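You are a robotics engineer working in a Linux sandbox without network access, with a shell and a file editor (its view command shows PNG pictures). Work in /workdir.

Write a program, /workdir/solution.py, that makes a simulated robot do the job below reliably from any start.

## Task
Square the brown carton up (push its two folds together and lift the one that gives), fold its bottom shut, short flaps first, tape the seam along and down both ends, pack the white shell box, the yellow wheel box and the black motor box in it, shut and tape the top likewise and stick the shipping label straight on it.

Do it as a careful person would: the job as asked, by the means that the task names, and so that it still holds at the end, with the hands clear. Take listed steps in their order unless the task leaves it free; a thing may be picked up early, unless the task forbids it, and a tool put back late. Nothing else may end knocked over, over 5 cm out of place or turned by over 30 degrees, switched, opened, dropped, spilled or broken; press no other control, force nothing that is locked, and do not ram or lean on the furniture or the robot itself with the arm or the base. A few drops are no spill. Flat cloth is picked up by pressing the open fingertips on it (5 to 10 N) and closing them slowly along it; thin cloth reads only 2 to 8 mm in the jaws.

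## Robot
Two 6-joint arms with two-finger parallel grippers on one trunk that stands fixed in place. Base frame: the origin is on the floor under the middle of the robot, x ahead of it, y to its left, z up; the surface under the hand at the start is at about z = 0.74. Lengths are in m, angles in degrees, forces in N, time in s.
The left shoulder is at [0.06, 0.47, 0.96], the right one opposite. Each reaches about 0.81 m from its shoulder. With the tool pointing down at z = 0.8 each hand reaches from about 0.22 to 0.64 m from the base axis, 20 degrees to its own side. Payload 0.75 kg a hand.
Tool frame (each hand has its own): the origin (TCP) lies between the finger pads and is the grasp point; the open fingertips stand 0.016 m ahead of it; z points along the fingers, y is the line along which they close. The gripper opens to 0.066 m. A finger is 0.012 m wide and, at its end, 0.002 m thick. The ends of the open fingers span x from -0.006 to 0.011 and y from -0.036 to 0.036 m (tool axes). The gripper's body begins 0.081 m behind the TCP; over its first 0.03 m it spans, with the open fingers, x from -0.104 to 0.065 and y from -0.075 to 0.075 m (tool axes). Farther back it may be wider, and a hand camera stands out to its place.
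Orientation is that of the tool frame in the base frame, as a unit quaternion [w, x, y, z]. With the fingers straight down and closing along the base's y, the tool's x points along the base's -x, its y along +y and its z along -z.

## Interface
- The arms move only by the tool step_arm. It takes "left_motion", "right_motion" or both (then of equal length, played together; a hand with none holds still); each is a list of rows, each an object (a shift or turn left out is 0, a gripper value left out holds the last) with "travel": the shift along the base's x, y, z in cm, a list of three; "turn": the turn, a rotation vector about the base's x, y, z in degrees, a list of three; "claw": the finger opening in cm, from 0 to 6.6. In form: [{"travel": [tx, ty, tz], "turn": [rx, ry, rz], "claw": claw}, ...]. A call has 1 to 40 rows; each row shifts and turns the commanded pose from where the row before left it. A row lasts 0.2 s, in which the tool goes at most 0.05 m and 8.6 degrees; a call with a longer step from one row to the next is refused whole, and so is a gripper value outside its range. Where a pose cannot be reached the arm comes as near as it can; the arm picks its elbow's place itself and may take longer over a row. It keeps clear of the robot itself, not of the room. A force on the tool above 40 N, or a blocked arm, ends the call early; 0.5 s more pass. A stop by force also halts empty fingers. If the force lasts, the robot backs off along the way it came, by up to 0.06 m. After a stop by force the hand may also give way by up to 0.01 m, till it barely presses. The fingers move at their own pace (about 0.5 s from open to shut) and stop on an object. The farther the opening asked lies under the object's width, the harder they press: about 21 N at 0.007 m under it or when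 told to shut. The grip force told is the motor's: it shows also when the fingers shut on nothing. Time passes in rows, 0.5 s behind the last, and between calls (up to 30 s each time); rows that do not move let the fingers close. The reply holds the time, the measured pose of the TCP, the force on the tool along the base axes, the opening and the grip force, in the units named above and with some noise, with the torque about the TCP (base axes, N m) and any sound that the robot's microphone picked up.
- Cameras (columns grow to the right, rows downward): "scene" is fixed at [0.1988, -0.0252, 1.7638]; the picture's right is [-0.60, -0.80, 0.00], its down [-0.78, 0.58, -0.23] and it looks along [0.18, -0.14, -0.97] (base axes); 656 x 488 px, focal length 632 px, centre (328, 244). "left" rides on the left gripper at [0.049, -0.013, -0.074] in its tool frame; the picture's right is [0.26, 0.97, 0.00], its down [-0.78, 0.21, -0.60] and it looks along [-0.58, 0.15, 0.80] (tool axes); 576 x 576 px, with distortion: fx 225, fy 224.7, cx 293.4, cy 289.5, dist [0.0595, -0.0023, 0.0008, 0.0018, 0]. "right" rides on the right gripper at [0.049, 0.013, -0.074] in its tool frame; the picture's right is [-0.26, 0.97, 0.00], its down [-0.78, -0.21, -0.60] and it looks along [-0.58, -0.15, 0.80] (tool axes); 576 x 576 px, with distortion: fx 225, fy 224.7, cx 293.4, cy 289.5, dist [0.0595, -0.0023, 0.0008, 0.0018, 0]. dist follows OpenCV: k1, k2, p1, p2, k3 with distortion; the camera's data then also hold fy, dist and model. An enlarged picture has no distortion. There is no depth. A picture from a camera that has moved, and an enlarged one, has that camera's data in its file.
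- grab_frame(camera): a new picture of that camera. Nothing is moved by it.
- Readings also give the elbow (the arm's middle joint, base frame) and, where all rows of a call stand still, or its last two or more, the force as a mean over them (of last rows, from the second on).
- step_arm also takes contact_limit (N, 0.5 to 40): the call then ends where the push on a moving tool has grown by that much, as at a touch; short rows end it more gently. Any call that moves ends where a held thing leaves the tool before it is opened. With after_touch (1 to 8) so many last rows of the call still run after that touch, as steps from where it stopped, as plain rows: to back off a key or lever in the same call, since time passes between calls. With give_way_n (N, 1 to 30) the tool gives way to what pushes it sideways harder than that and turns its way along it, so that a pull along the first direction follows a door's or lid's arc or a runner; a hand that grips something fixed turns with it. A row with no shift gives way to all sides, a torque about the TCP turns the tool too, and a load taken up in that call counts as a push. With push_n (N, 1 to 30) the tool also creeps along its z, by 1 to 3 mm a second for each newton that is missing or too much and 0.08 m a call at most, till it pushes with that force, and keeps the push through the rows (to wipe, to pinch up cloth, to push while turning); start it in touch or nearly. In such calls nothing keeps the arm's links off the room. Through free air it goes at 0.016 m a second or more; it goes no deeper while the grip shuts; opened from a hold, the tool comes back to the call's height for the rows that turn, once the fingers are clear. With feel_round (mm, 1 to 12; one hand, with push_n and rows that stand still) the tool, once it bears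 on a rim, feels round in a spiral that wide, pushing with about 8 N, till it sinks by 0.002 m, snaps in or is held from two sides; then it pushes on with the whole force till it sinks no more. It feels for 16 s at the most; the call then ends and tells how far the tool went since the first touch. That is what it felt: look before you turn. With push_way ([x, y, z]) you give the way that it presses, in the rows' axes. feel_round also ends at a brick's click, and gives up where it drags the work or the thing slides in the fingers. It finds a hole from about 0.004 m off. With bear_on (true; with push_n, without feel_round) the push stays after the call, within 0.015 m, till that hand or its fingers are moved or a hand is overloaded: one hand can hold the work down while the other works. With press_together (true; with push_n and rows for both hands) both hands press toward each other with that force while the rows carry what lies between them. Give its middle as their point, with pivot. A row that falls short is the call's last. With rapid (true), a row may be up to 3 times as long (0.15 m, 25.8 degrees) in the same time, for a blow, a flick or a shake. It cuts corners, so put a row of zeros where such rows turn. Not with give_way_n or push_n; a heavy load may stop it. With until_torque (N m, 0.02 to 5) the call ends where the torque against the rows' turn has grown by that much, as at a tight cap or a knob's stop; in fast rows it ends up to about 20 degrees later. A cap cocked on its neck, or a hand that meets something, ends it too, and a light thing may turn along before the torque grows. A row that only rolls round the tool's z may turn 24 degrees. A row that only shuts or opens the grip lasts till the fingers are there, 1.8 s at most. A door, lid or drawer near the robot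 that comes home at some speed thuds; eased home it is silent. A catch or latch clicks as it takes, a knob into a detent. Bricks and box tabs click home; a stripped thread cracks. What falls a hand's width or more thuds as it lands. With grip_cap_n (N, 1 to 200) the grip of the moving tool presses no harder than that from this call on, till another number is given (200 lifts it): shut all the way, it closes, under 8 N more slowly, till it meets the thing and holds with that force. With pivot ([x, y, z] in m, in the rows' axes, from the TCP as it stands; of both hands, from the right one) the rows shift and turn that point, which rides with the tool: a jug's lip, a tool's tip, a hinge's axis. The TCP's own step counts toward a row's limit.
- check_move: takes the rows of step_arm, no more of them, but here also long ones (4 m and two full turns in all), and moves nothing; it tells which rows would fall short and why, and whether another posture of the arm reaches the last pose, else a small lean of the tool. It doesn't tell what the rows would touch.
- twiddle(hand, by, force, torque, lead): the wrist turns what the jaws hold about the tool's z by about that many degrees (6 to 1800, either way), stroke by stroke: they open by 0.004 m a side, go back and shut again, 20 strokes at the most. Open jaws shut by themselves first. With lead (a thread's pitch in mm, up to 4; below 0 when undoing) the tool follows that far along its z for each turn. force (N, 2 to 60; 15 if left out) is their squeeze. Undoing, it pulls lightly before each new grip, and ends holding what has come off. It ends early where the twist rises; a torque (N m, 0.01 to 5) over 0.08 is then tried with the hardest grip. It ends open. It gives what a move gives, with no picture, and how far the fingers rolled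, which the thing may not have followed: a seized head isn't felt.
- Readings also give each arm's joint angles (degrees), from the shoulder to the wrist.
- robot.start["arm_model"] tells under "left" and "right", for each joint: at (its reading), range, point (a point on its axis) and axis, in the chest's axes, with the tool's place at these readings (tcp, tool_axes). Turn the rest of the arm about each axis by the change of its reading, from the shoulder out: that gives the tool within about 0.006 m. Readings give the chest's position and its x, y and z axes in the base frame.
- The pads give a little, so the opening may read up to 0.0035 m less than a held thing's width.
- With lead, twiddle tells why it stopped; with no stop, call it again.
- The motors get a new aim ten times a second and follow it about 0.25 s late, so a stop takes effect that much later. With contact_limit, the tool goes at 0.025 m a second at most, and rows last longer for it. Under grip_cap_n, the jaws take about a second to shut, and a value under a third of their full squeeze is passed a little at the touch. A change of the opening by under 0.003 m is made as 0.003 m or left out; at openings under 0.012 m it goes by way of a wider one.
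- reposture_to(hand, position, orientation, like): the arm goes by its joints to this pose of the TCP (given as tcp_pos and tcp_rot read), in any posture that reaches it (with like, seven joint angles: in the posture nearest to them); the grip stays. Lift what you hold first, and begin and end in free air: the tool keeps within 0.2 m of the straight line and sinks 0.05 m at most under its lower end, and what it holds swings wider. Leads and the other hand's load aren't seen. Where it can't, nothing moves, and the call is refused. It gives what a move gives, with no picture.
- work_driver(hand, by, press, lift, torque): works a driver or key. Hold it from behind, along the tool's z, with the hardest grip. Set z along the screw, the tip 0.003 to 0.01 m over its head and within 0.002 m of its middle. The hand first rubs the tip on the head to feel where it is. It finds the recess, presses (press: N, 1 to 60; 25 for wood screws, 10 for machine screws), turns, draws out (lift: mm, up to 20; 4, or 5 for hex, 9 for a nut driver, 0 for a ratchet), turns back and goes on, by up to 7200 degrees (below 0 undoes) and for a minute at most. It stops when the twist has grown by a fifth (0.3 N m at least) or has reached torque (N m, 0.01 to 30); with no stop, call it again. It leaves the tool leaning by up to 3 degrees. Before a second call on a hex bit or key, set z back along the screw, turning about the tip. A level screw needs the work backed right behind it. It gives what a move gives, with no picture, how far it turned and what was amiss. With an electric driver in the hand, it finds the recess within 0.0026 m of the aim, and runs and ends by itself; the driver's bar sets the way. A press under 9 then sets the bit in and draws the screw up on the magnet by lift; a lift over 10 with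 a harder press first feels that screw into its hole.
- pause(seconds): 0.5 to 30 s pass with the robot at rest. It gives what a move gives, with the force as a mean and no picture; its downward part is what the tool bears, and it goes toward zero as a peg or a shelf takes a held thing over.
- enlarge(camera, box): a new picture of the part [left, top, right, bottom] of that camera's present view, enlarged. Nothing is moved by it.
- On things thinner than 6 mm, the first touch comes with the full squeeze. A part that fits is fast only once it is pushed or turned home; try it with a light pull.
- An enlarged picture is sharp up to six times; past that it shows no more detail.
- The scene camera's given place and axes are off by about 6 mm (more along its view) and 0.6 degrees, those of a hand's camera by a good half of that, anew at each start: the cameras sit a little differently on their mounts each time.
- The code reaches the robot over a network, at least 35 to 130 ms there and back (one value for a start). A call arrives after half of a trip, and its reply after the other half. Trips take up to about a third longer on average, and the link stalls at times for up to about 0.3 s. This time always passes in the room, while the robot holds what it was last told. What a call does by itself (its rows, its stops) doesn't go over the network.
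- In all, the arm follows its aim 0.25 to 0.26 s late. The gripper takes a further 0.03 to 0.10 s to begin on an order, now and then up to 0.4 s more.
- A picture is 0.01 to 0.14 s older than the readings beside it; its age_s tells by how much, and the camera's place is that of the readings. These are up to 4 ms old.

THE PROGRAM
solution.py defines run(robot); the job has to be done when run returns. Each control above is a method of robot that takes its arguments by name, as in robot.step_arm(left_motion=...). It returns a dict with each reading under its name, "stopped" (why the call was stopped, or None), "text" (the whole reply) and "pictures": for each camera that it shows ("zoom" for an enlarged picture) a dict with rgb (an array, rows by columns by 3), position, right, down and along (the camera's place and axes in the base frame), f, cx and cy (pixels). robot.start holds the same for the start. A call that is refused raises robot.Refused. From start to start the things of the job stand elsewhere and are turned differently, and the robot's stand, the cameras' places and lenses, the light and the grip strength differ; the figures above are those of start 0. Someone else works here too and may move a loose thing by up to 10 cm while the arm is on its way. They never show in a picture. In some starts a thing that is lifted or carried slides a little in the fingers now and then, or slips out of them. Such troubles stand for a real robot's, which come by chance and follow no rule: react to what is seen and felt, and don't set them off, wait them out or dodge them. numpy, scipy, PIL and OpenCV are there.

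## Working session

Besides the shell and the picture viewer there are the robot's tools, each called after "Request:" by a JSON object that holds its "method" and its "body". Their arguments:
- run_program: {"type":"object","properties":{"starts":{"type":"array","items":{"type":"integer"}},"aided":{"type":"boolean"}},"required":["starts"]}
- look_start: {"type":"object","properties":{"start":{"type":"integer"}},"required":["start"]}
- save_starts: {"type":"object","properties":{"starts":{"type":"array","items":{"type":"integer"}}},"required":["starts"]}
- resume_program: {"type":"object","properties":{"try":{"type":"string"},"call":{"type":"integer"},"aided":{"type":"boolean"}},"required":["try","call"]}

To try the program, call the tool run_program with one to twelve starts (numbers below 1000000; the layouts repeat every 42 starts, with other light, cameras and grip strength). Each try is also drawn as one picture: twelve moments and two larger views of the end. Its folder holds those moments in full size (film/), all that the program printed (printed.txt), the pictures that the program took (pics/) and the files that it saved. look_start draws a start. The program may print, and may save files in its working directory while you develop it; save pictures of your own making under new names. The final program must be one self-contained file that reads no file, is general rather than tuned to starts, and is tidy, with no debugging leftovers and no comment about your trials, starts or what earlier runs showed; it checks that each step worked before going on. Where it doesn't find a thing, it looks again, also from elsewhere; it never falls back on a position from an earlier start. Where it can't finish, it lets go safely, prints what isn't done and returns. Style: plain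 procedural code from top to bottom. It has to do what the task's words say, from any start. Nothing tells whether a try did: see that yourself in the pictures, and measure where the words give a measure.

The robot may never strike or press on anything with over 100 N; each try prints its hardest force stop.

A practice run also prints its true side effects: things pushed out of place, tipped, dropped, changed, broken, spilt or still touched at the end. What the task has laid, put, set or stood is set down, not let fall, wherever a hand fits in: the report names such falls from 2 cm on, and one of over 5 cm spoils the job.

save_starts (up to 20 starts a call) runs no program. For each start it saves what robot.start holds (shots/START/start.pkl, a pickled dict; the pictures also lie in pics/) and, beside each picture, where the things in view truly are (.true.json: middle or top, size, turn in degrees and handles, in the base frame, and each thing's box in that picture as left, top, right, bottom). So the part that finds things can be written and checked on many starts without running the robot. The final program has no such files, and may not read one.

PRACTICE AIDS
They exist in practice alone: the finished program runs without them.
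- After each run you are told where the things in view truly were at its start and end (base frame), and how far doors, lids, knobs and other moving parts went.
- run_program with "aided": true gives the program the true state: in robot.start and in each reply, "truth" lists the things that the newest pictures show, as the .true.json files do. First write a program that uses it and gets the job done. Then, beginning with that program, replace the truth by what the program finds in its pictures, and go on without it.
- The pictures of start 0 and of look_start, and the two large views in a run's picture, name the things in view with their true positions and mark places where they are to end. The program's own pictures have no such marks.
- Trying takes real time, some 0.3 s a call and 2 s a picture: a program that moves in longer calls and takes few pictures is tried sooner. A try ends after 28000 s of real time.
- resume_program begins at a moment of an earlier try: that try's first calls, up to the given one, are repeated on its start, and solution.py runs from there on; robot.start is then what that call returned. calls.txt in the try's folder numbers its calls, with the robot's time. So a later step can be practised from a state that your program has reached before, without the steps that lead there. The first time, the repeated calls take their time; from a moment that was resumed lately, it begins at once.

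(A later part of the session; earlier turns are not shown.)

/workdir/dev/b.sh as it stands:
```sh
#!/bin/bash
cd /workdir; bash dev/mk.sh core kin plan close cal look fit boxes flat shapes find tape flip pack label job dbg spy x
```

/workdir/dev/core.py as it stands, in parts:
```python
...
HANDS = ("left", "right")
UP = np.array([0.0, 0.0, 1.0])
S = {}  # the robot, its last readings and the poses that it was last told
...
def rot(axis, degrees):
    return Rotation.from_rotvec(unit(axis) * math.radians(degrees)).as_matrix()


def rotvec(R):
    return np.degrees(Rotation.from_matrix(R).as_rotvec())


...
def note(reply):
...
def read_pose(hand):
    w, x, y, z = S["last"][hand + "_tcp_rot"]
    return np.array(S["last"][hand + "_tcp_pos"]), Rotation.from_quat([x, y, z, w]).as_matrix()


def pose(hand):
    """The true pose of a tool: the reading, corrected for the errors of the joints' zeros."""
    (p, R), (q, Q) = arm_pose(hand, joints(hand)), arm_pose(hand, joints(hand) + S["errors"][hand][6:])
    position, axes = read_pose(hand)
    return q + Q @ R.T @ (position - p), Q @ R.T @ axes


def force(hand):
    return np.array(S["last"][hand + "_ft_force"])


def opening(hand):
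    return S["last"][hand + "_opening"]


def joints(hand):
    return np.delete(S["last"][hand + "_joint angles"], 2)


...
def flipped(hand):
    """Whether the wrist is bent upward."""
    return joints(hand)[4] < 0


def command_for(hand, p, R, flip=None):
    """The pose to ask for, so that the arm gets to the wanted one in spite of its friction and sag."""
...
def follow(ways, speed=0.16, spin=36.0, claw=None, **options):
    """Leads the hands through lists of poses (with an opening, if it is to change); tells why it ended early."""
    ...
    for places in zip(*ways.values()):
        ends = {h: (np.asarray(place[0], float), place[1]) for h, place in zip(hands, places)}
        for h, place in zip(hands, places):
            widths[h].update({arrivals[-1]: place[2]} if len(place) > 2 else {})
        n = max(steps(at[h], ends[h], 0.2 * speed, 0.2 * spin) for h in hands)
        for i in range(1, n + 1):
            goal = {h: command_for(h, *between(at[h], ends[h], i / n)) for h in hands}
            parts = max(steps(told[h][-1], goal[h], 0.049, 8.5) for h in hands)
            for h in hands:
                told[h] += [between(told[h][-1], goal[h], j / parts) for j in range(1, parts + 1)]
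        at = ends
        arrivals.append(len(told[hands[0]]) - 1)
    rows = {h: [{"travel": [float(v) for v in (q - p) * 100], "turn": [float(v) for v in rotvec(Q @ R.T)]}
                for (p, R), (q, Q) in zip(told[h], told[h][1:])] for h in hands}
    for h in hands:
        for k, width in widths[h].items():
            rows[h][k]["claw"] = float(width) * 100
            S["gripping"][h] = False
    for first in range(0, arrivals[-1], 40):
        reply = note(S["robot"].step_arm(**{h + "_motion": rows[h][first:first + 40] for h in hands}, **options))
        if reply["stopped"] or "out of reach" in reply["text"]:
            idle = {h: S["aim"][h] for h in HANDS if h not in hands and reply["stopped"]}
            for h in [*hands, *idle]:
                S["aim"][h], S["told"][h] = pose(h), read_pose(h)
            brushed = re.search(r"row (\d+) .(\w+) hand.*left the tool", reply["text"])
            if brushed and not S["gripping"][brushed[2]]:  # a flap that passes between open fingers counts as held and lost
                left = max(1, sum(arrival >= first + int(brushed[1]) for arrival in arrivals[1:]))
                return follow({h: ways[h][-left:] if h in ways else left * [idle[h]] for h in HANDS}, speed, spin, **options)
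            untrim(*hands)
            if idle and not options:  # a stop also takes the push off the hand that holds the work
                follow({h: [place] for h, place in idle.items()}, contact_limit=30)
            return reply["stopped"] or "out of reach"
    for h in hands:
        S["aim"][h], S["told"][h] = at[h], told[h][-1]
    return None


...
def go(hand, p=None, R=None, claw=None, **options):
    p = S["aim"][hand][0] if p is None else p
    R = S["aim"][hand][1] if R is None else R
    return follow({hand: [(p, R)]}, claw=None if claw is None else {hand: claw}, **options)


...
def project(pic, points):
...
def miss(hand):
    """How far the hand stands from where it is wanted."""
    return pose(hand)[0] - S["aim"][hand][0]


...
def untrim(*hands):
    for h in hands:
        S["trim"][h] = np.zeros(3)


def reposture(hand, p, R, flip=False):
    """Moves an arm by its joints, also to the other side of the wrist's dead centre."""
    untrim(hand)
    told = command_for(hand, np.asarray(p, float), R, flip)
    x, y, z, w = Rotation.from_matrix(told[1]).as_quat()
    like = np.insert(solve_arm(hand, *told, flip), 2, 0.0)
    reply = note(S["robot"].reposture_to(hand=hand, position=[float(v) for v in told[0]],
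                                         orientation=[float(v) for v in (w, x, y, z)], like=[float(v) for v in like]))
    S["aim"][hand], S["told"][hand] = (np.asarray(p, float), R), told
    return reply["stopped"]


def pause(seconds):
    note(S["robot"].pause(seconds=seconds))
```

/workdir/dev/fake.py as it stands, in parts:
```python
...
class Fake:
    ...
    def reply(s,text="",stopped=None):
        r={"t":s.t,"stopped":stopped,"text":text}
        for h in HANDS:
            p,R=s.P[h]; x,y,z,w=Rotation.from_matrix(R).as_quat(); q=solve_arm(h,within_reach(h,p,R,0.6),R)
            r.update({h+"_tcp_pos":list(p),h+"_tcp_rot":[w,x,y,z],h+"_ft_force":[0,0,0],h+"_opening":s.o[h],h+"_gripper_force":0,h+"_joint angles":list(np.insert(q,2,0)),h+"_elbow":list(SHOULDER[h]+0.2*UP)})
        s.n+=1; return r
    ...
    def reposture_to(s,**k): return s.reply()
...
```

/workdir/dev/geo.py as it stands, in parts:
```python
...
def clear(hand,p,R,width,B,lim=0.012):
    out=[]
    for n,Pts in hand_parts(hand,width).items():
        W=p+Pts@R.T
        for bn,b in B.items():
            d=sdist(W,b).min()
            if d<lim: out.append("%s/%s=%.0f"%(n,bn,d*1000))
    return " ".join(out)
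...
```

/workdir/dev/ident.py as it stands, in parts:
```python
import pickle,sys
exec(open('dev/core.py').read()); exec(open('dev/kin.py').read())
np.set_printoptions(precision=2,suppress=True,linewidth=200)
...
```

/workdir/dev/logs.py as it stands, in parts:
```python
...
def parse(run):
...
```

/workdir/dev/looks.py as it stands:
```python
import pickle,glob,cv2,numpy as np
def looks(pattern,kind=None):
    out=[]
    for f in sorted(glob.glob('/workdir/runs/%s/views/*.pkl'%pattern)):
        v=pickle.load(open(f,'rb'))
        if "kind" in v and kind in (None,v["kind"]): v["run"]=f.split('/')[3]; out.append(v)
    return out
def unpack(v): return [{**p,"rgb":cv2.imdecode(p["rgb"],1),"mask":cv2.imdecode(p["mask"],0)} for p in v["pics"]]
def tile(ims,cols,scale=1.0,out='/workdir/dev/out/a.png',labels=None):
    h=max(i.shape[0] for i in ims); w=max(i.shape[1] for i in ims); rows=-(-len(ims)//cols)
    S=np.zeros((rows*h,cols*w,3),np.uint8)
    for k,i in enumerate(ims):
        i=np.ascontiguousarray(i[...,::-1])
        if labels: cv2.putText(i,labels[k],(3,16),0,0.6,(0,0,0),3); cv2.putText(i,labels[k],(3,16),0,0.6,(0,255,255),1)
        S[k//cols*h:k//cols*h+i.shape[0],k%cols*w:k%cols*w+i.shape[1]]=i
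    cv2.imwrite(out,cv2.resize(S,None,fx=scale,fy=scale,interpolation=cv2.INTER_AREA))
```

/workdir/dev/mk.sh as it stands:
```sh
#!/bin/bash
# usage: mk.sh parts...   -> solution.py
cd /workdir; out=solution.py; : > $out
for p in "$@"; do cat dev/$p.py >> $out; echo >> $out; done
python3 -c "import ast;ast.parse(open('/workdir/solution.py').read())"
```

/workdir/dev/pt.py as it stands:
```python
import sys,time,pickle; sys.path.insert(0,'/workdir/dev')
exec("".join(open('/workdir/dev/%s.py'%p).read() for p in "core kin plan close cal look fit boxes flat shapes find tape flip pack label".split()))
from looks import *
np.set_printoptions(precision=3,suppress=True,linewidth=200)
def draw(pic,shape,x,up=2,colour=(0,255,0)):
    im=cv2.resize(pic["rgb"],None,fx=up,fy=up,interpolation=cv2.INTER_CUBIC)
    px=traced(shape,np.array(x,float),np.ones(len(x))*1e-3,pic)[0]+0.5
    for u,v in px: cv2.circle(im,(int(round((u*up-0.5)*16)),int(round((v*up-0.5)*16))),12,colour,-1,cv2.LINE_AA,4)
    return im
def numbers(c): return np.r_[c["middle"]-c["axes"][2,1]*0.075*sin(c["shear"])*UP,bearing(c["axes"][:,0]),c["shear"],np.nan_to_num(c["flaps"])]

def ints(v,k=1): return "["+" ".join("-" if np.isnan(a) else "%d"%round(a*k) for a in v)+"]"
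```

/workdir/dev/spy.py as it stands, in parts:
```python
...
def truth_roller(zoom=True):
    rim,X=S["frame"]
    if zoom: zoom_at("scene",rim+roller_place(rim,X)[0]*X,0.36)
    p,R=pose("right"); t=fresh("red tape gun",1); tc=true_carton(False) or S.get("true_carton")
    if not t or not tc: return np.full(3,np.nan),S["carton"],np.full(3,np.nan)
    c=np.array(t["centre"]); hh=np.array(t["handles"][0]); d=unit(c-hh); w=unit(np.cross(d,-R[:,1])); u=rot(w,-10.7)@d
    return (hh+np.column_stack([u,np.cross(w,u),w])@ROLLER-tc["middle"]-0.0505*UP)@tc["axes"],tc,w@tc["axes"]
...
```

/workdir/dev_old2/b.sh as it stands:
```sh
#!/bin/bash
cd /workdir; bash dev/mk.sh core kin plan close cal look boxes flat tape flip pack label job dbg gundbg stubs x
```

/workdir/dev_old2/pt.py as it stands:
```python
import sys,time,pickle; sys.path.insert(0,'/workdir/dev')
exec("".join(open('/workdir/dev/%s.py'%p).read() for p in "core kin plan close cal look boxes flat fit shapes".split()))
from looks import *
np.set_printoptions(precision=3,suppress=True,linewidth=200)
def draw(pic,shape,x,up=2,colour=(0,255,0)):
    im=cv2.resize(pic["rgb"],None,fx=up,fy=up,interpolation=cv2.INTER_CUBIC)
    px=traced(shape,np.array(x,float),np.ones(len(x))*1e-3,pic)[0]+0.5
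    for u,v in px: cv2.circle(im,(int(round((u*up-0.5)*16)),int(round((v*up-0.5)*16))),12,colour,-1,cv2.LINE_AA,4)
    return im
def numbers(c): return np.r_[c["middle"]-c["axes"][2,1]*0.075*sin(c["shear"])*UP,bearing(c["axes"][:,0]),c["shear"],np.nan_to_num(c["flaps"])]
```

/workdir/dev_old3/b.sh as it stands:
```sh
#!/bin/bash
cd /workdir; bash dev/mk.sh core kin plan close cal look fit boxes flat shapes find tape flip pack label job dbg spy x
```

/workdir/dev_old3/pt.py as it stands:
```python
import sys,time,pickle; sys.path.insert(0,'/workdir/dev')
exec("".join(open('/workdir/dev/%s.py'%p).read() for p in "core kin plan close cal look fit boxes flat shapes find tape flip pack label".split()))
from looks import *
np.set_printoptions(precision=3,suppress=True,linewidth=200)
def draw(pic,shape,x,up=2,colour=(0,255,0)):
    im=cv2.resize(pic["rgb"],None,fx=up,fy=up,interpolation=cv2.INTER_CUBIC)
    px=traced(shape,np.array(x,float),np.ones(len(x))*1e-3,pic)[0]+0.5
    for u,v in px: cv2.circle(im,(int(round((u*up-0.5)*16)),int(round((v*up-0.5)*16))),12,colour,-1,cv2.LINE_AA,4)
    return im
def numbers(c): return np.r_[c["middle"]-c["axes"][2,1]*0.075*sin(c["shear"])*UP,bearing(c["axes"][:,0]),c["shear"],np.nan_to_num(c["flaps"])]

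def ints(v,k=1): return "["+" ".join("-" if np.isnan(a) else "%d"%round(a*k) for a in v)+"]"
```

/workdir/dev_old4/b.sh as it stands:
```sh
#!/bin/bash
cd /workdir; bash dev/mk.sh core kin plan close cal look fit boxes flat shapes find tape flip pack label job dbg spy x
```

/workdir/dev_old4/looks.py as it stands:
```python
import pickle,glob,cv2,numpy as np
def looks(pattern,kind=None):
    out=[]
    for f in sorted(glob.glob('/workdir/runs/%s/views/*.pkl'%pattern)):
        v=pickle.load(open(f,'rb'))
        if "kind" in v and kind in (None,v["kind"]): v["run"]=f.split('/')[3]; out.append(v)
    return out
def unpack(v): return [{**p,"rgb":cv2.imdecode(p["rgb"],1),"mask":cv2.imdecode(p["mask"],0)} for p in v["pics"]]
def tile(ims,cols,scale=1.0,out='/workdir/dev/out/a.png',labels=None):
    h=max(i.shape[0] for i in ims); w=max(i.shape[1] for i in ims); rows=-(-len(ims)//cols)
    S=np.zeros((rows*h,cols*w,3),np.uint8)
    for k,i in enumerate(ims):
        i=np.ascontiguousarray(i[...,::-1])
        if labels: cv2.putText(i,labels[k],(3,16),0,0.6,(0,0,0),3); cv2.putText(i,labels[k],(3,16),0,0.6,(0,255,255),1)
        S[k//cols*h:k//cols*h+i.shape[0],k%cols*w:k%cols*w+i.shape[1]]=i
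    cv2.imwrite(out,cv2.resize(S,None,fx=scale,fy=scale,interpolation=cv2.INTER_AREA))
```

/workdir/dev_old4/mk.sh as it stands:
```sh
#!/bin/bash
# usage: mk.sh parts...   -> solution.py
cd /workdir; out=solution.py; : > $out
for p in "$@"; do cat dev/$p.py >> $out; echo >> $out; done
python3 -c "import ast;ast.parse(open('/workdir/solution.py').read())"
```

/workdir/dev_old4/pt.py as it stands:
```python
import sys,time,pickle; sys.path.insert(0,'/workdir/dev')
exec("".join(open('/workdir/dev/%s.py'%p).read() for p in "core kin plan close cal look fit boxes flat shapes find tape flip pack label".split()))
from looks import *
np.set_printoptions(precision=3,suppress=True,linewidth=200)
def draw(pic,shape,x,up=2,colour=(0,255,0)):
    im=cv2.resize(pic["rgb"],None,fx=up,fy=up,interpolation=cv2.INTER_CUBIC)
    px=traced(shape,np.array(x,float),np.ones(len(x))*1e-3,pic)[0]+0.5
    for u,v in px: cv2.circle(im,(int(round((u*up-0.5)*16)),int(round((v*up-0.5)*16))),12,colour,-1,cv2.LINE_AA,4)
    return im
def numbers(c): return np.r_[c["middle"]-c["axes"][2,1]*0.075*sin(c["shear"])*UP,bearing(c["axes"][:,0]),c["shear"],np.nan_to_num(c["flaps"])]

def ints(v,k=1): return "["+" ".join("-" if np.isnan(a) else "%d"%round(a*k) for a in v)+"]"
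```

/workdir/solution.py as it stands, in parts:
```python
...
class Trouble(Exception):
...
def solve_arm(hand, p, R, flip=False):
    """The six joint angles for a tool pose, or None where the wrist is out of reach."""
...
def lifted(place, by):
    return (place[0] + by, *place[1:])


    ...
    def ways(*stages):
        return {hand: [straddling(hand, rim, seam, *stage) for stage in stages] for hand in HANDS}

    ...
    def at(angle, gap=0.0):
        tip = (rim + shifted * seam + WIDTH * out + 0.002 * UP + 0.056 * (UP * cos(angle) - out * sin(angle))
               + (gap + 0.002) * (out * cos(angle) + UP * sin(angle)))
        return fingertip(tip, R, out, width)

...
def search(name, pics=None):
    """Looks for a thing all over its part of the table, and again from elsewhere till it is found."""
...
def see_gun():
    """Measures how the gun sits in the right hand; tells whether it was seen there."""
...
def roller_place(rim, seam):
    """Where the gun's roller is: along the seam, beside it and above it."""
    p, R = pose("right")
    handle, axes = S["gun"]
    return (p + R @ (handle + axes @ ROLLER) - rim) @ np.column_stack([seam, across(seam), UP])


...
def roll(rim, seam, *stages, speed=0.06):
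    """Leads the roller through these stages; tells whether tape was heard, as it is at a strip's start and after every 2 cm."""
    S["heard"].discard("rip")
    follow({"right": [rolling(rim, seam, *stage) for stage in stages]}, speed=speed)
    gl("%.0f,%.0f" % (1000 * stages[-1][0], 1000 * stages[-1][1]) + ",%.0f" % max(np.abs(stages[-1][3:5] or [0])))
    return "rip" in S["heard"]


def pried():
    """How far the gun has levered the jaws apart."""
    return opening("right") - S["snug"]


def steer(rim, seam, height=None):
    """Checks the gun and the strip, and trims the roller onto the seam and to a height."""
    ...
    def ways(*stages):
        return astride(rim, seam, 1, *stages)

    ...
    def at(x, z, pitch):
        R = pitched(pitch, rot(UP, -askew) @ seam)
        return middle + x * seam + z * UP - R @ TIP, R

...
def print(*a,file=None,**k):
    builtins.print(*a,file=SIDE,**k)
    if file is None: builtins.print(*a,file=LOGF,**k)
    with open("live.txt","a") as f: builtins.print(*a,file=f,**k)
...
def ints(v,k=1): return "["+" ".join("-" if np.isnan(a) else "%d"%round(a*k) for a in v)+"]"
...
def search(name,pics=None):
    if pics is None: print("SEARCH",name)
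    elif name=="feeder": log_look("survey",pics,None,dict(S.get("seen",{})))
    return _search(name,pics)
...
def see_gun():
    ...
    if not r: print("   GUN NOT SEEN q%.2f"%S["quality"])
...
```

```bash
cd /workdir; python3 - <<'E'
import re
s=open('dev/core.py').read()
a=s.index("        if reply[\"stopped\"] or \"out of reach\" in reply[\"text\"]:")
b=s.index("    for h in hands:\n        S[\"aim\"][h], S[\"told\"][h] = at[h], told[h][-1]")
s=s[:a]+'''        if reply["stopped"] or "out of reach" in reply["text"]:
            recover(hands)
            brushed = re.search(r"row (\\d+) .(\\w+) hand.*left the tool", reply["text"])
            if brushed and not S["gripping"][brushed[2]]:  # a flap that passes between open fingers counts as held and lost
                left = max(1, sum(arrival >= first + int(brushed[1]) for arrival in arrivals[1:]))
                return follow({h: ways[h][-left:] for h in hands}, speed, spin, **options)
            untrim(*hands)
            return reply["stopped"] or "out of reach"
'''+s[b:]
a=s.index("def reposture(")
b=s.index("def pause(")
s=s[:a]+'''def send(hand, told, flip):
    """Has an arm go by its joints to a commanded pose."""
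    x, y, z, w = Rotation.from_matrix(told[1]).as_quat()
    like = solve_arm(hand, *told, flip)
    note(S["robot"].reposture_to(hand=hand, position=[float(v) for v in told[0]], orientation=[float(v) for v in (w, x, y, z)],
                                 like=[float(v) for v in np.insert(joints(hand) if like is None else like, 2, 0.0)]))
    S["told"][hand] = told


def recover(moving):
    """A stop sets both hands' commands to where the hands happen to be; this makes them known again.

    A hand that was moving stays where it is, and one that held the work takes up its push again.
    """
    for hand in sorted(HANDS, key=lambda hand: hand in moving):
        if hand in moving:
            S["aim"][hand] = p, R = pose(hand)
            S["told"][hand] = command_for(hand, p - S["trim"][hand], R)
        try:
            send(hand, S["told"][hand], flipped(hand))
        except S["robot"].Refused:
            S["told"][hand] = read_pose(hand)


def reposture(hand, p, R):
    untrim(hand)
    send(hand, command_for(hand, p, R, False), False)
    S["aim"][hand] = p, R


'''+s[b:]
open('dev/core.py','w').write(s)
E
grep -n "reposture" dev/{cal,close,flat,flip,pack,label,boxes,look,job,tape,fake,stubs}.py
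cat > dev/x.py <<'E'
TAIL=70; RESUME=264
def seat():
    before=S["gun"]; see_gun(); d=rotvec(S["gun"][1]@G0[1].T)@G0[1]
    return "seat %s %s"%(ints((S["gun"][0]-G0[0])@G0[1],1e3),ints(d,10))
def state(): return "%s%+.1f"%(ints(roller_place(*S["frame"]),1e3),1e3*pried())
def body():
    global G0
    S["step"]="x"; rim,seam=S["frame"]; G0=S["gun"]
    for k,(pitch,mu,slide) in enumerate(((-78,0.25,0.0015),(-68,0.25,0.0015),(-68,0.5,0.0015),(-68,0.25,0.003),(-73,0.5,0.0))):
        S["heard"].clear()
        if k:
            untrim("right")
            roll(rim, seam, (-0.14, -0.03, -55), (-0.15, 0.02, -30),(-0.13,0.05,-10), (-0.07, 0.04, -5),(-0.07, 0.02, -5))
            see_gun(); S["heard"].clear()
            roll(rim, seam, (-0.07, 0.014, -8, 0, -11),(-0.08, 0.014, -8, 0, -11)); steer(rim,seam)
        roll(rim, seam, (-0.11, 0.014, -10, 0, -10), (-0.12, 0.012, -14, 0, -8), speed=0.03)
        roll(rim, seam, (-0.126, 0.008, -25, 0, -3), *[(-0.131, -0.004, turn) for turn in np.linspace(-35, pitch, 4)])
        print("TRIAL",pitch,mu,slide,seat(),state())
        S["heard"].discard("snap")
        for height in (-0.015,-0.04):
            roll(rim, seam, (-0.132, height, pitch))
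            try: steer(rim, seam, height)
            except Trouble as e: print(e)
            roll(rim, seam, (-0.129, height, pitch))
            out=[]
            for push in range(2,11):
                heard=roll(rim, seam, (-0.125, height-slide*push, pitch, push, -mu * push, 0.0007 * push), speed=0.03)
                out.append("%d%s"%(push,state()))
                if heard or pried()>0.0011: break
            g=S["gun"]; print("  ",height,"RIP" if heard else "---"," ".join(out[-4:]),seat(),state()); S["gun"]=g
            roll(rim, seam, (-0.131, height-0.005, pitch))
    untrim("right")
    roll(rim, seam, (-0.14, -0.03, -55), (-0.15, 0.02, -30),(-0.13,0.06,-10))
    p,R=S["aim"]["right"]
    def show(t): print(t,S["robot"].n,"t%.1f"%S["last"]["t"],ints(miss("right"),1e3),ints(miss("left"),1e3),ints(force("left")),"o%.1f"%(1e3*opening("right")))
    for k in range(2):
        go("right",p+0.03*UP); go("right",p); show("before")
        print(go("right",p+0.05*UP+0.03*seam,contact_limit=0.5)); show("after stop")
        go("right",p+0.03*UP,R); go("right",p); show("again")
    print(follow({"left":[lifted(S["aim"]["left"],0.1*UP)]}));show("up")
    print(go("right",np.array([0.1,-0.47,1.2]),R)); show("reach"); go("right",p+0.03*UP,R); go("right",p); show("again")
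E
bash dev/b.sh; python3 -c "import ast;ast.parse(open('solution.py').read())"; grep -E "^ *26[2-5] " runs/122_start32/calls.txt
```

```text
dev/job.py:7:        reposture(hand, *REST[hand])
dev/fake.py:34:    def reposture_to(s,**k): return s.reply()
dev/stubs.py:37:    for h in HANDS: reposture(h,*REST[h])
262 440.2 s step_arm
263 441.2 s step_arm
264 441.2 s grab_frame
265 444.4 s step_arm
```

Request:
{"method": "resume_program", "body": {"try": "122_start32", "call": 264, "aided": true}}

```text
start 32: the program ran to its end; ended at 474 s after 26 calls; force stops 0; side effects: parcel front bottom is still touched; parcel gun is still touched; sold shell is still touched; sold wheels is still touched; sold motor is still touched; picture: runs/123_start32/film.png
truly, at the start (base frame, m): brown carton middle [0.424, -0.041, 0.742], turned -67.0 degrees; white shell box middle [0.557, 0.174, 0.774], turned 21.0 degrees; brown carton inside top [0.383, -0.058, 0.818], turned -67.0 degrees; yellow wheel box middle [0.348, 0.156, 0.755], turned 122.0 degrees; black motor box middle [0.368, 0.301, 0.758], turned -63.0 degrees; shipping label middle [0.509, 0.303, 0.815], turned -84.0 degrees; brown carton left bottom flap middle [0.332, -0.041, 0.748], turned to 0.0 degrees (shut 90.0, open 0.0); brown carton front bottom flap middle [0.342, -0.075, 0.742], turned to 0.0 degrees (shut 90.0, open 0.0); brown carton left wall middle [0.41, -0.008, 0.748], turned to 2.0 degrees (shut 90.0, open 0.0); brown carton back bottom flap middle [0.4, -0.213, 0.751], turned to 0.0 degrees (shut 90.0, open 0.0); brown carton back wall middle [0.482, -0.179, 0.751], turned to 178.0 degrees (shut 90.0, open 0.0); brown carton left top flap middle [0.488, 0.025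, 0.748], turned to 0.0 degrees (shut 90.0, open 0.0); brown carton front top flap middle [0.506, -0.006, 0.742], turned to 0.0 degrees (shut 90.0, open 0.0); brown carton back top flap middle [0.564, -0.145, 0.751], turned to 0.0 degrees (shut 90.0, open 0.0); label feeder middle [0.547, 0.307, 0.777], turned -84.0 degrees; red tape gun middle [0.489, -0.399, 0.769], turned 7.0 degrees
truly, at the end (base frame, m): brown carton middle [0.416, -0.079, 0.866], turned 142.0 degrees; white shell box middle [-0.083, -0.003, 0.867], turned -90.0 degrees; yellow wheel box middle [0.006, 0.048, 0.848], turned 90.0 degrees; black motor box middle [0.006, -0.067, 0.851], turned -90.0 degrees; shipping label middle [0.509, 0.303, 0.815], turned -84.0 degrees; brown carton front bottom flap middle [0.392, -0.109, 0.917], turned to 90.3 degrees (shut 90.0, open 0.0); brown carton right bottom flap middle [0.314, -0.095, 0.913], turned to 90.0 degrees (shut 90.0, open 0.0); red tape gun middle [0.333, -0.118, 1.077], turned -46.0 degrees; brown carton back bottom flap middle [0.35, -0.174, 0.917], turned to 90.0 degrees (shut 90.0, open 0.0); brown carton right wall middle [0.283, -0.072, 0.866], turned to 92.4 degrees (shut 90.0, open 0.0); brown carton left bottom flap middle [0.428, -0.188, 0.913], turned to 90.0 degrees (shut 90.0, open 0.0); brown carton front top flap middle [0.416, -0.079, 0.778], turned to -0.0 degrees (shut 90.0, open 0.0); brown carton back wall middle [0.326, -0.204, 0.866], turned to 87.6 degrees (shut 90.0, open 0.0); brown carton left wall middle [0.459, -0.21, 0.866], turned to 92.4 degrees (shut 90.0, open 0.0); brown carton right top flap middle [0.283, -0.072, 0.781], turned to 0.0 degrees (shut 90.0, open 0.0); brown carton left top flap middle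 [0.459, -0.21, 0.781], turned to -0.0 degrees (shut 90.0, open 0.0)
truly, parts that move: brown carton left bottom flap turns from 90 (shut) to 0 (open) degrees: 0 at the start, 0 to 109.9 on the way, 90 at the end; brown carton front bottom flap turns from 90 (shut) to 0 (open) degrees: 0 at the start, 0 to 90.3 on the way, 90.3 at the end; brown carton left wall turns from 90 (shut) to 0 (open) degrees: 2 at the start, 2 to 135 on the way, 92.4 at the end; brown carton back bottom flap turns from 90 (shut) to 0 (open) degrees: 0 at the start, -9.3 to 90.4 on the way, 90 at the end; brown carton back wall turns from 90 (shut) to 0 (open) degrees: 178 at the start, 45 to 178 on the way, 87.6 at the end; brown carton left top flap turns from 90 (shut) to 0 (open) degrees: 0 at the start, 0 to 0 on the way, -0 at the end; brown carton front top flap turns from 90 (shut) to 0 (open) degrees: 0 at the start, -2.3 to 4.3 on the way, -0 at the end; brown carton back top flap turns from 90 (shut) to 0 (open) degrees: 0 at the start, -2.8 to 2.2 on the way, 0 at the end
restored 122 call 264
TRIAL -78 0.25 0.0015 seat [0 3 0] [-2 -3 -14] [-129 4 -3]-0.1
   -0.015 RIP 2[-122 2 -21]+0.0 seat [-1 3 0] [-3 -4 -22] [-123 2 -23]+0.0
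   -0.04 --- 6[-117 -3 -51]+0.2 7[-117 -2 -52]+0.3 8[-114 -2 -52]+0.7 9[-113 -3 -53]+1.2 seat [1 6 -3] [32 -34 -63] [-121 -14 -70]+1.2
  !! call 289 heard: snap, rip
Traceback (most recent call last):
  File "solution.py", line 2083, in run
    body()
    ~~~~^^
  File "solution.py", line 2261, in body
    roll(rim, seam, (-0.07, 0.014, -8, 0, -11),(-0.08, 0.014, -8, 0, -11)); steer(rim,seam)
                                                                            ~~~~~^^^^^^^^^^
  File "solution.py", line 1483, in steer
    need("snap" not in S["heard"], "the strip has torn")
    ~~~~^^^^^^^^^^^^^^^^^^^^^^^^^^^^^^^^^^^^^^^^^^^^^^^^
  File "solution.py", line 20, in need
    raise Trouble(why)
<run_path>.Trouble: the strip has torn

## END call 290
```

```bash
cd /workdir; cat runs/123_start32/side.txt | cut -c1-100 | head -40; echo; awk '/MARK gun call 519/,/MARK creased call 621/' runs/122_start0/side.txt | tail -24 | cut -c1-70; python3 - <<'E'
import cv2
im=cv2.imread('/workdir/start0/pics/000_scene.png'); print(im.shape)
import glob
f=sorted(glob.glob('/workdir/runs/122_start0/pics/*right*.png')); print(len(f),f[:3])
E
```

```text
restored 122 call 264
-120,12,8   265 est [-125 -2 -2] o21.7 M [22] rip
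-131,-4,0   266 est [-128 5 0] o21.7 M [50] 
     seen [-129 4 -3] true [-133 1 -5]
TRIAL -78 0.25 0.0015 seat [0 3 0] [-2 -3 -14] [-129 4 -3]-0.1
-132,-15,0  268 est [-129 6 -10] o21.7 M [43] 
     seen [-130 6 -11] true [-133 4 -14]
-129,-15,0  270 est [-126 2 -15] o21.7 M [39] 
-125,-18,2  271 est [-122 2 -21] o21.8 M [36] rip
     seen [-123 2 -23] true [-126 1 -25]
   -0.015 RIP 2[-122 2 -21]+0.0 seat [-1 3 0] [-3 -4 -22] [-123 2 -23]+0.0
-131,-20,0  273 est [-129 3 -19] o21.7 M [37] 
-132,-40,0  274 est [-131 5 -37] o21.7 M [24] 
     seen [-128 9 -36] true [-134 3 -43]
-129,-40,0  276 est [-124 -3 -47] o21.7 M [19] 
-125,-43,2  277 est [-119 -3 -50] o21.8 M [39] 
-125,-44,3  278 est [-119 -4 -50] o21.8 M [42] 
-125,-46,4  279 est [-119 -3 -50] o21.8 M [37] 
-125,-48,5  280 est [-118 -3 -52] o21.8 M [46] 
-125,-49,6  281 est [-117 -3 -51] o22.0 M [54] 
-125,-50,7  282 est [-117 -2 -52] o22.1 M [52] 
-125,-52,8  283 est [-114 -2 -52] o22.5 M [60] 
-125,-54,9  284 est [-113 -3 -53] o23.0 M [63] 
     seen [-121 -14 -70] true [-127 -21 -75]
   -0.04 --- 6[-117 -3 -51]+0.2 7[-117 -2 -52]+0.3 8[-114 -2 -52]+0.7 9[-113 -3 -53]+1.2 seat [1 6 -
-131,-45,0  286 est [-128 -4 -48] o23.0 M [45] 
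-70,20,0    287 est [-65 1 21] o22.8 M [5] 
     seen [-80 2 21] true [-84 -1 24]
  !! call 289 heard: snap, rip
-80,14,11   289 est [-73 -6 10] o22.4 M [15] snap rip
     seen [-73 -7 11] true [-77 -10 14]
Traceback (most recent call last):
  File "solution.py", line 2083, in run
    body()
    ~~~~^^
  File "solution.py", line 2261, in body
    roll(rim, seam, (-0.07, 0.014, -8, 0, -11),(-0.08, 0.014, -8, 0, -11)); steer(rim,seam)
                                                                            ~~~~~^^^^^^^^^^
  File "solution.py", line 1483, in steer
    need("snap" not in S["heard"], "the strip has torn")

-125,-8,4   565 est [-113 -4 -3] o22.0 M [27] 
-125,-12,5  566 est [-110 -4 -3] o22.0 M [27] 
-125,-15,6  567 est [-108 -4 -5] o22.0 M [27] 
-125,-18,7  568 est [-105 -5 -5] o22.0 M [41] 
-125,-22,8  569 est [-100 -5 -5] o22.0 M [21] 
-125,-26,9  570 est [-98 -5 -6] o22.0 M [31] 
-125,-29,10 571 est [-94 -6 -8] o22.0 M [21] 
-125,-32,11 572 est [-92 -6 -9] o22.0 M [27] 
-125,-36,12 573 est [-90 -6 -10] o22.0 M [44] 
-125,-40,12 574 est [-89 -5 -11] o22.0 M [13] 
-125,-43,12 575 est [-89 -5 -13] o22.0 M [6] 
-125,-46,12 576 est [-87 -5 -15] o22.0 M [-3] 
-125,-50,12 577 est [-87 -5 -16] o22.0 M [-15] 
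## MARK down call 577 t=952.1
-180,-30,0  578 est [-175 5 -23] o22.0 M [-3] 
     seen [-167 10 -22] true [-72 47 -24]
-100,100,0  580 est [-98 -114 111] o22.0 M [-1] 
   whole True
   gun [314 -568 768] 7 q0.60 err [11 6 -1] 1.3 moved [-3 6 0]
   std [317 -179 793] -32.0 th90 [90 89 86 87] q[19 28] err [6 6 0] 0.
   tape [0 0 0 0 0 24 1] False
   std [317 -181 793] -32.3 th89 [58 54 -4 -5] q[26 22 38] err [6 4 1]
   std [317 -179 792] -32.9 th89 [60 55 -3 -5] q[43] err [6 5 -1] 0.7 
## MARK creased call 621 t=1026.8
(488, 656, 3)
126 ['/workdir/runs/122_start0/pics/000_right.png', '/workdir/runs/122_start0/pics/003_right.png', '/workdir/runs/122_start0/pics/006_right.png']
```

```bash
cd /workdir; ls runs/*/pics/*zoom*.png 2>/dev/null | wc -l; python3 - <<'E'
exec(open('/workdir/dev/pt.py').read())
ims=[]
for run in ('122_start32','122_start24','122_start0'):
  for v in looks(run,'survey')[:1]:
    t=v['true']['red tape gun']; h=np.array(t['handles'][0]); A=rot(UP,t['yaw'])
    c=h+A@[0.2,-0.01,0]
    best=sorted(unpack(v),key=lambda p:-p['f']/np.linalg.norm(p['position']-c)*(p['mask'][tuple(np.clip(project(p,c)[::-1].astype(int),0,487))]>0)*(np.abs(project(p,c)-288).max()<270))[:2]
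    for p in best:
        g=np.stack(np.meshgrid(np.arange(0.12,0.27,0.0003),np.arange(0.07,-0.08,-0.0003)),-1)
        P=h+g[...,:1]*A[:,0]+g[...,1:]*A[:,1]+0.015*UP
        ims.append(cv2.remap(p['rgb'],np.float32(project(p,P)-0.5),None,cv2.INTER_CUBIC)); print(run,p['position']-c)
tile(ims,3)
E
```

```text
810
122_start32 [-0.35  -0.007  0.31 ]
122_start32 [-0.244  0.174  0.365]
122_start24 [-0.355  0.152  0.396]
122_start24 [-0.378  0.071  0.422]
122_start0 [-0.289  0.539  0.996]
122_start0 [-0.259  0.154  0.392]
```

View /workdir/dev/out/a.png

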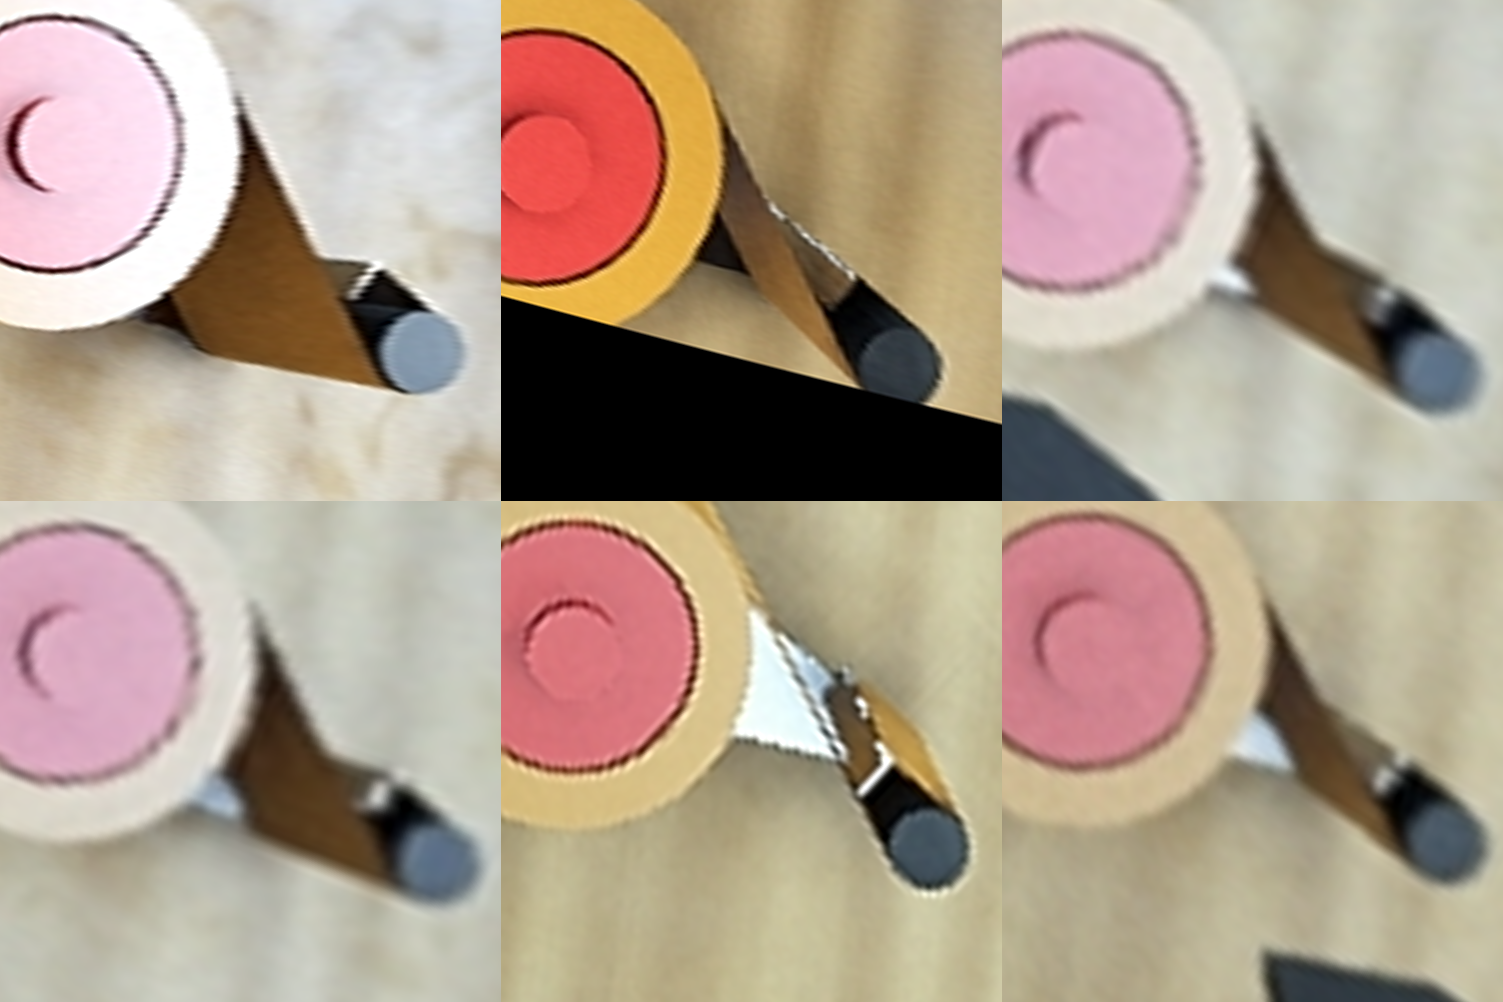

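```bash
cd /workdir; cat > dev/x.py <<'E'
TAIL=70; RESUME=264
def seat():
    g=S["gun"]; see_gun(); d=rotvec(S["gun"][1]@G0[1].T)@G0[1]; t=truth_roller(False)[0]; seen=roller_place(*S["frame"]); new=S["gun"]; S["gun"]=g
    return "seen%s T%s rot%s"%(ints(seen,1e3),ints(t,1e3),ints(d,10)),new
def state(): return "%s%+.1f"%(ints(roller_place(*S["frame"]),1e3),1e3*pried())
def body():
    global G0
    S["step"]="x"; rim,seam=S["frame"]; G0=S["gun"]
    for k,(pitch,mu,heights) in enumerate(((-78,0.25,(-0.012,-0.03)),(-68,0.25,(-0.012,-0.03)),(-68,0.25,(-0.028,)),(-68,0.5,(-0.025,)))):
        if k:
            untrim("right")
            roll(rim, seam, (-0.14, -0.03, -55), (-0.15, 0.02, -30),(-0.13,0.05,-10), (-0.07, 0.04, -5),(-0.07, 0.02, -5))
            see_gun()
            roll(rim, seam, (-0.07, 0.014, -8, 0, -11),(-0.08, 0.014, -8, 0, -11));S["heard"].clear(); steer(rim,seam)
        roll(rim, seam, (-0.11, 0.014, -10, 0, -10), (-0.12, 0.012, -14, 0, -8), speed=0.03)
        roll(rim, seam, (-0.126, 0.008, -25, 0, -3), *[(-0.133, -0.004, turn) for turn in np.linspace(-35, pitch, 4)])
        txt,S["gun"]=seat(); print("TRIAL",pitch,mu,txt,state())
        for height in heights:
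            S["heard"].discard("snap")
            roll(rim, seam, (-0.134, height, pitch))
            try: steer(rim, seam, height)
            except Trouble as e: print(e)
            roll(rim, seam, (-0.132, height, pitch))
            for push in range(0,10):
                heard=roll(rim, seam, (-0.127, height-0.001*push, pitch, push, -mu * push, 0.0007 * push), speed=0.015)
                if heard or push in(3,5,7,9) or pried()>0.0005: print("  ",height,push,"RIP" if heard else "---",state(),seat()[0])
                if heard or pried()>0.0008: break
            roll(rim, seam, (-0.133, height-0.005, pitch))
    untrim("right")
    roll(rim, seam, (-0.14, -0.03, -55), (-0.15, 0.02, -30),(-0.13,0.06,-10))
    p,R=S["aim"]["right"]
    def show(t): print(t,S["robot"].n,"t%.1f"%S["last"]["t"],ints(miss("right"),1e3),ints(miss("left"),1e3),ints(force("left")),"o%.1f"%(1e3*opening("right")))
    for k in range(2):
        go("right",p+0.03*UP); go("right",p); show("before")
        print(go("right",p+0.05*UP+0.03*seam,contact_limit=0.5)); show("after stop")
        go("right",p+0.03*UP,R); go("right",p); show("again")
    print(go("right",np.array([0.1,-0.47,1.2]),R)); show("reach"); go("right",p+0.03*UP,R); go("right",p); show("again")
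E
bash dev/b.sh
```

```text
(no output)
```

Request:
{"method": "resume_program", "body": {"try": "122_start32", "call": 264, "aided": true}}

```text
start 32: the program ran to its end; ended at 594 s after 135 calls; force stops 0; side effects: parcel front bottom is still touched; parcel gun is still touched; sold shell is still touched; sold wheels is still touched; sold motor is still touched; picture: runs/124_start32/film.png
truly, at the start (base frame, m): brown carton middle [0.424, -0.041, 0.742], turned -67.0 degrees; white shell box middle [0.557, 0.174, 0.774], turned 21.0 degrees; brown carton inside top [0.383, -0.058, 0.818], turned -67.0 degrees; yellow wheel box middle [0.348, 0.156, 0.755], turned 122.0 degrees; black motor box middle [0.368, 0.301, 0.758], turned -63.0 degrees; shipping label middle [0.509, 0.303, 0.815], turned -84.0 degrees; brown carton left bottom flap middle [0.332, -0.041, 0.748], turned to 0.0 degrees (shut 90.0, open 0.0); brown carton front bottom flap middle [0.342, -0.075, 0.742], turned to 0.0 degrees (shut 90.0, open 0.0); brown carton left wall middle [0.41, -0.008, 0.748], turned to 2.0 degrees (shut 90.0, open 0.0); brown carton back bottom flap middle [0.4, -0.213, 0.751], turned to 0.0 degrees (shut 90.0, open 0.0); brown carton back wall middle [0.482, -0.179, 0.751], turned to 178.0 degrees (shut 90.0, open 0.0); brown carton left top flap middle [0.488, 0.025, 0.748], turned to 0.0 degrees (shut 90.0, open 0.0); brown carton front top flap middle [0.506, -0.006, 0.742], turned to 0.0 degrees (shut 90.0, open 0.0); brown carton back top flap middle [0.564, -0.145, 0.751], turned to 0.0 degrees (shut 90.0, open 0.0); label feeder middle [0.547, 0.307, 0.777], turned -84.0 degrees; red tape gun middle [0.489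, -0.399, 0.769], turned 7.0 degrees
truly, at the end (base frame, m): brown carton middle [0.416, -0.079, 0.866], turned 142.0 degrees; brown carton inside top [0.369, -0.139, 0.911], turned 142.0 degrees; shipping label middle [0.509, 0.303, 0.815], turned -84.0 degrees; brown carton front bottom flap middle [0.392, -0.109, 0.917], turned to 90.3 degrees (shut 90.0, open 0.0); brown carton right bottom flap middle [0.314, -0.095, 0.913], turned to 90.0 degrees (shut 90.0, open 0.0); red tape gun middle [0.283, -0.082, 1.132], turned -46.0 degrees; brown carton back bottom flap middle [0.35, -0.174, 0.918], turned to 89.4 degrees (shut 90.0, open 0.0); brown carton right wall middle [0.283, -0.073, 0.866], turned to 92.4 degrees (shut 90.0, open 0.0); brown carton left bottom flap middle [0.428, -0.188, 0.913], turned to 90.0 degrees (shut 90.0, open 0.0); brown carton front top flap middle [0.416, -0.079, 0.778], turned to -0.0 degrees (shut 90.0, open 0.0); brown carton back wall middle [0.326, -0.204, 0.866], turned to 87.6 degrees (shut 90.0, open 0.0); brown carton left wall middle [0.459, -0.21, 0.866], turned to 92.4 degrees (shut 90.0, open 0.0); brown carton right top flap middle [0.283, -0.072, 0.781], turned to 0.0 degrees (shut 90.0, open 0.0); label feeder middle [0.547, 0.307, 0.777], turned -84.0 degrees
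truly, parts that move: brown carton left bottom flap turns from 90 (shut) to 0 (open) degrees: 0 at the start, 0 to 90 on the way, 90 at the end; brown carton front bottom flap turns from 90 (shut) to 0 (open) degrees: 0 at the start, 0 to 90.3 on the way, 90.3 at the end; brown carton left wall turns from 90 (shut) to 0 (open) degrees: 2 at the start, 2 to 92.4 on the way, 92.4 at the end; brown carton back bottom flap turns from 90 (shut) to 0 (open) degrees: 0 at the start, 0 to 90.3 on the way, 89.4 at the end; brown carton back wall turns from 90 (shut) to 0 (open) degrees: 178 at the start, 87.6 to 178 on the way, 87.6 at the end; brown carton left top flap turns from 90 (shut) to 0 (open) degrees: 0 at the start, 0 to 0 on the way, 0 at the end; brown carton front top flap turns from 90 (shut) to 0 (open) degrees: 0 at the start, 0 to 0.2 on the way, -0 at the end; brown carton back top flap turns from 90 (shut) to 0 (open) degrees: 0 at the start, 0 to 0 on the way, 0 at the end
012 5 --- [-115 2 -13]+0.5 seen[-119 4 -22] T[-126 -2 -25] rot[20 7 -42]
   -0.012 6 --- [-112 2 -12]+1.2 seen[-121 -1 -28] T[-127 -7 -31] rot[28 -11 -65]
   -0.03 0 --- [-125 2 -23]+1.2 seen[-125 3 -24] T[-130 -4 -25] rot[31 -9 -66]
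TRIAL -68 0.25 seen[-127 4 3] T[-137 -6 -1] rot[72 -39 -47] [-127 4 3]+0.0
   -0.028 3 --- [-116 1 -30]+0.0 seen[-116 -2 -30] T[-127 -13 -36] rot[81 -33 -40]
   -0.028 5 --- [-115 1 -30]+0.0 seen[-118 -2 -33] T[-125 -14 -35] rot[74 -27 -52]
   -0.028 6 RIP [-114 1 -29]+0.2 seen[-114 -2 -30] T[-125 -15 -35] rot[85 -35 -41]
  !! call 355 heard: snap, rip
TRIAL -68 0.5 seen[-128 6 1] T[-137 -8 -3] rot[85 -28 -48] [-128 6 1]+0.0
   -0.025 3 --- [-118 1 -33]+0.0 seen[-122 -2 -36] T[-129 -15 -38] rot[83 -30 -55]
   -0.025 5 --- [-114 -1 -34]+0.0 seen[-118 -4 -37] T[-126 -17 -40] rot[85 -30 -55]
   -0.025 7 --- [-115 -1 -35]+0.0 seen[-118 -2 -38] T[-126 -16 -41] rot[88 -28 -53]
   -0.025 9 RIP [-114 1 -38]+0.0 seen[-117 -1 -41] T[-125 -15 -44] rot[89 -30 -50]
  !! call 378 heard: snap
before 380 t572.6 [3 3 -10] [7 -8 52] [0 0 24] o21.8
  !! call 381 stopped in row 1 (right hand): the force on the tool changed by as much as was asked; the commanded pose now lies on the row's line, as far along as the tool got
stopped in row 1 (right hand): the force on the tool changed by as much as was asked; the commanded pose now lies on the row's line, as far along as the tool got
after stop 383 t575.4 [-1 0 -1] [7 -8 52] [1 -2 24] o21.8
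again 385 t577.1 [-1 2 -8] [7 -8 52] [1 -1 25] o21.8
before 387 t578.8 [0 2 -7] [7 -8 52] [1 -1 26] o21.8
  !! call 388 stopped in row 1 (right hand): the force on the tool changed by as much as was asked; the commanded pose now lies on the row's line, as far along as the tool got
stopped in row 1 (right hand): the force on the tool changed by as much as was asked; the commanded pose now lies on the row's line, as far along as the tool got
after stop 390 t581.5 [-1 0 -1] [8 -8 52] [1 0 26] o21.8
again 392 t583.2 [0 2 -9] [8 -8 52] [2 -1 26] o21.8
  !! call 393 right hand out of reach, approached as far as the arm can: row 11 (row 11: the arm can't take that pose from this posture; short by 0.005 m and 0.0 degrees)
out of reach
reach 395 t588.0 [0 -1 -1] [7 -8 52] [0 -1 26] o21.0
  !! call 396 right hand out of reach, approached as far as the arm can: row 1 (row 1: the arm can't take that pose from this posture; short by 0.031 m and 1.0 degrees)
again 399 t593.9 [-1 -2 -6] [7 -8 52] [2 0 26] o21.0
## END call 399
```

```bash
cd /workdir; cat > dev/x.py <<'E'
TAIL=70; RESUME=264
def seat():
    see_gun(); d=rotvec(S["gun"][1]@G0[1].T)@G0[1]; t=truth_roller(False)[0]; seen=roller_place(*S["frame"])
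    return "seen%s T%s rot%s"%(ints(seen,1e3),ints(t,1e3),ints(d,10))
def state(): return "%s%+.1f"%(ints(roller_place(*S["frame"]),1e3),1e3*pried())
def body():
    global G0
    S["step"]="x"; rim,seam=S["frame"]; G0=S["gun"]; pitch=-68
    roll(rim, seam, (-0.11, 0.014, -10, 0, -10), (-0.12, 0.012, -14, 0, -8), speed=0.03)
    roll(rim, seam, (-0.126, 0.008, -25, 0, -3), *[(-0.133, -0.004, turn) for turn in np.linspace(-35, pitch, 4)])
    steer(rim,seam,-0.004)
    for k,(far,speed,back) in enumerate(((0.15,0.25,1),(0.15,0.25,1),(0.14,0.25,1),(0.14,0.25,1),(0.15,0.25,0),(0.135,0.25,1))):
        height=(-0.04,-0.012)[k%2==0] if k else -0.02
        if k==1: height=-0.043
        if k>1: height=(-0.012,-0.04)[k%2]
        out=[]
        roll(rim, seam, (-far, height, pitch))
        for push in range(1,12,2):
            heard=roll(rim, seam, (-0.126, height, pitch, push, -0.15 * push), *back*[(-far, height, pitch)], speed=speed)
            out.append("%d%s"%(push,state()))
            if not back: roll(rim, seam, (-far, height, pitch))
            if heard or pried()>0.0008: break
        print(far,back,height,"RIP" if heard else "---"," ".join(out),seat())
E
bash dev/b.sh
```

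```text
(no output)
```

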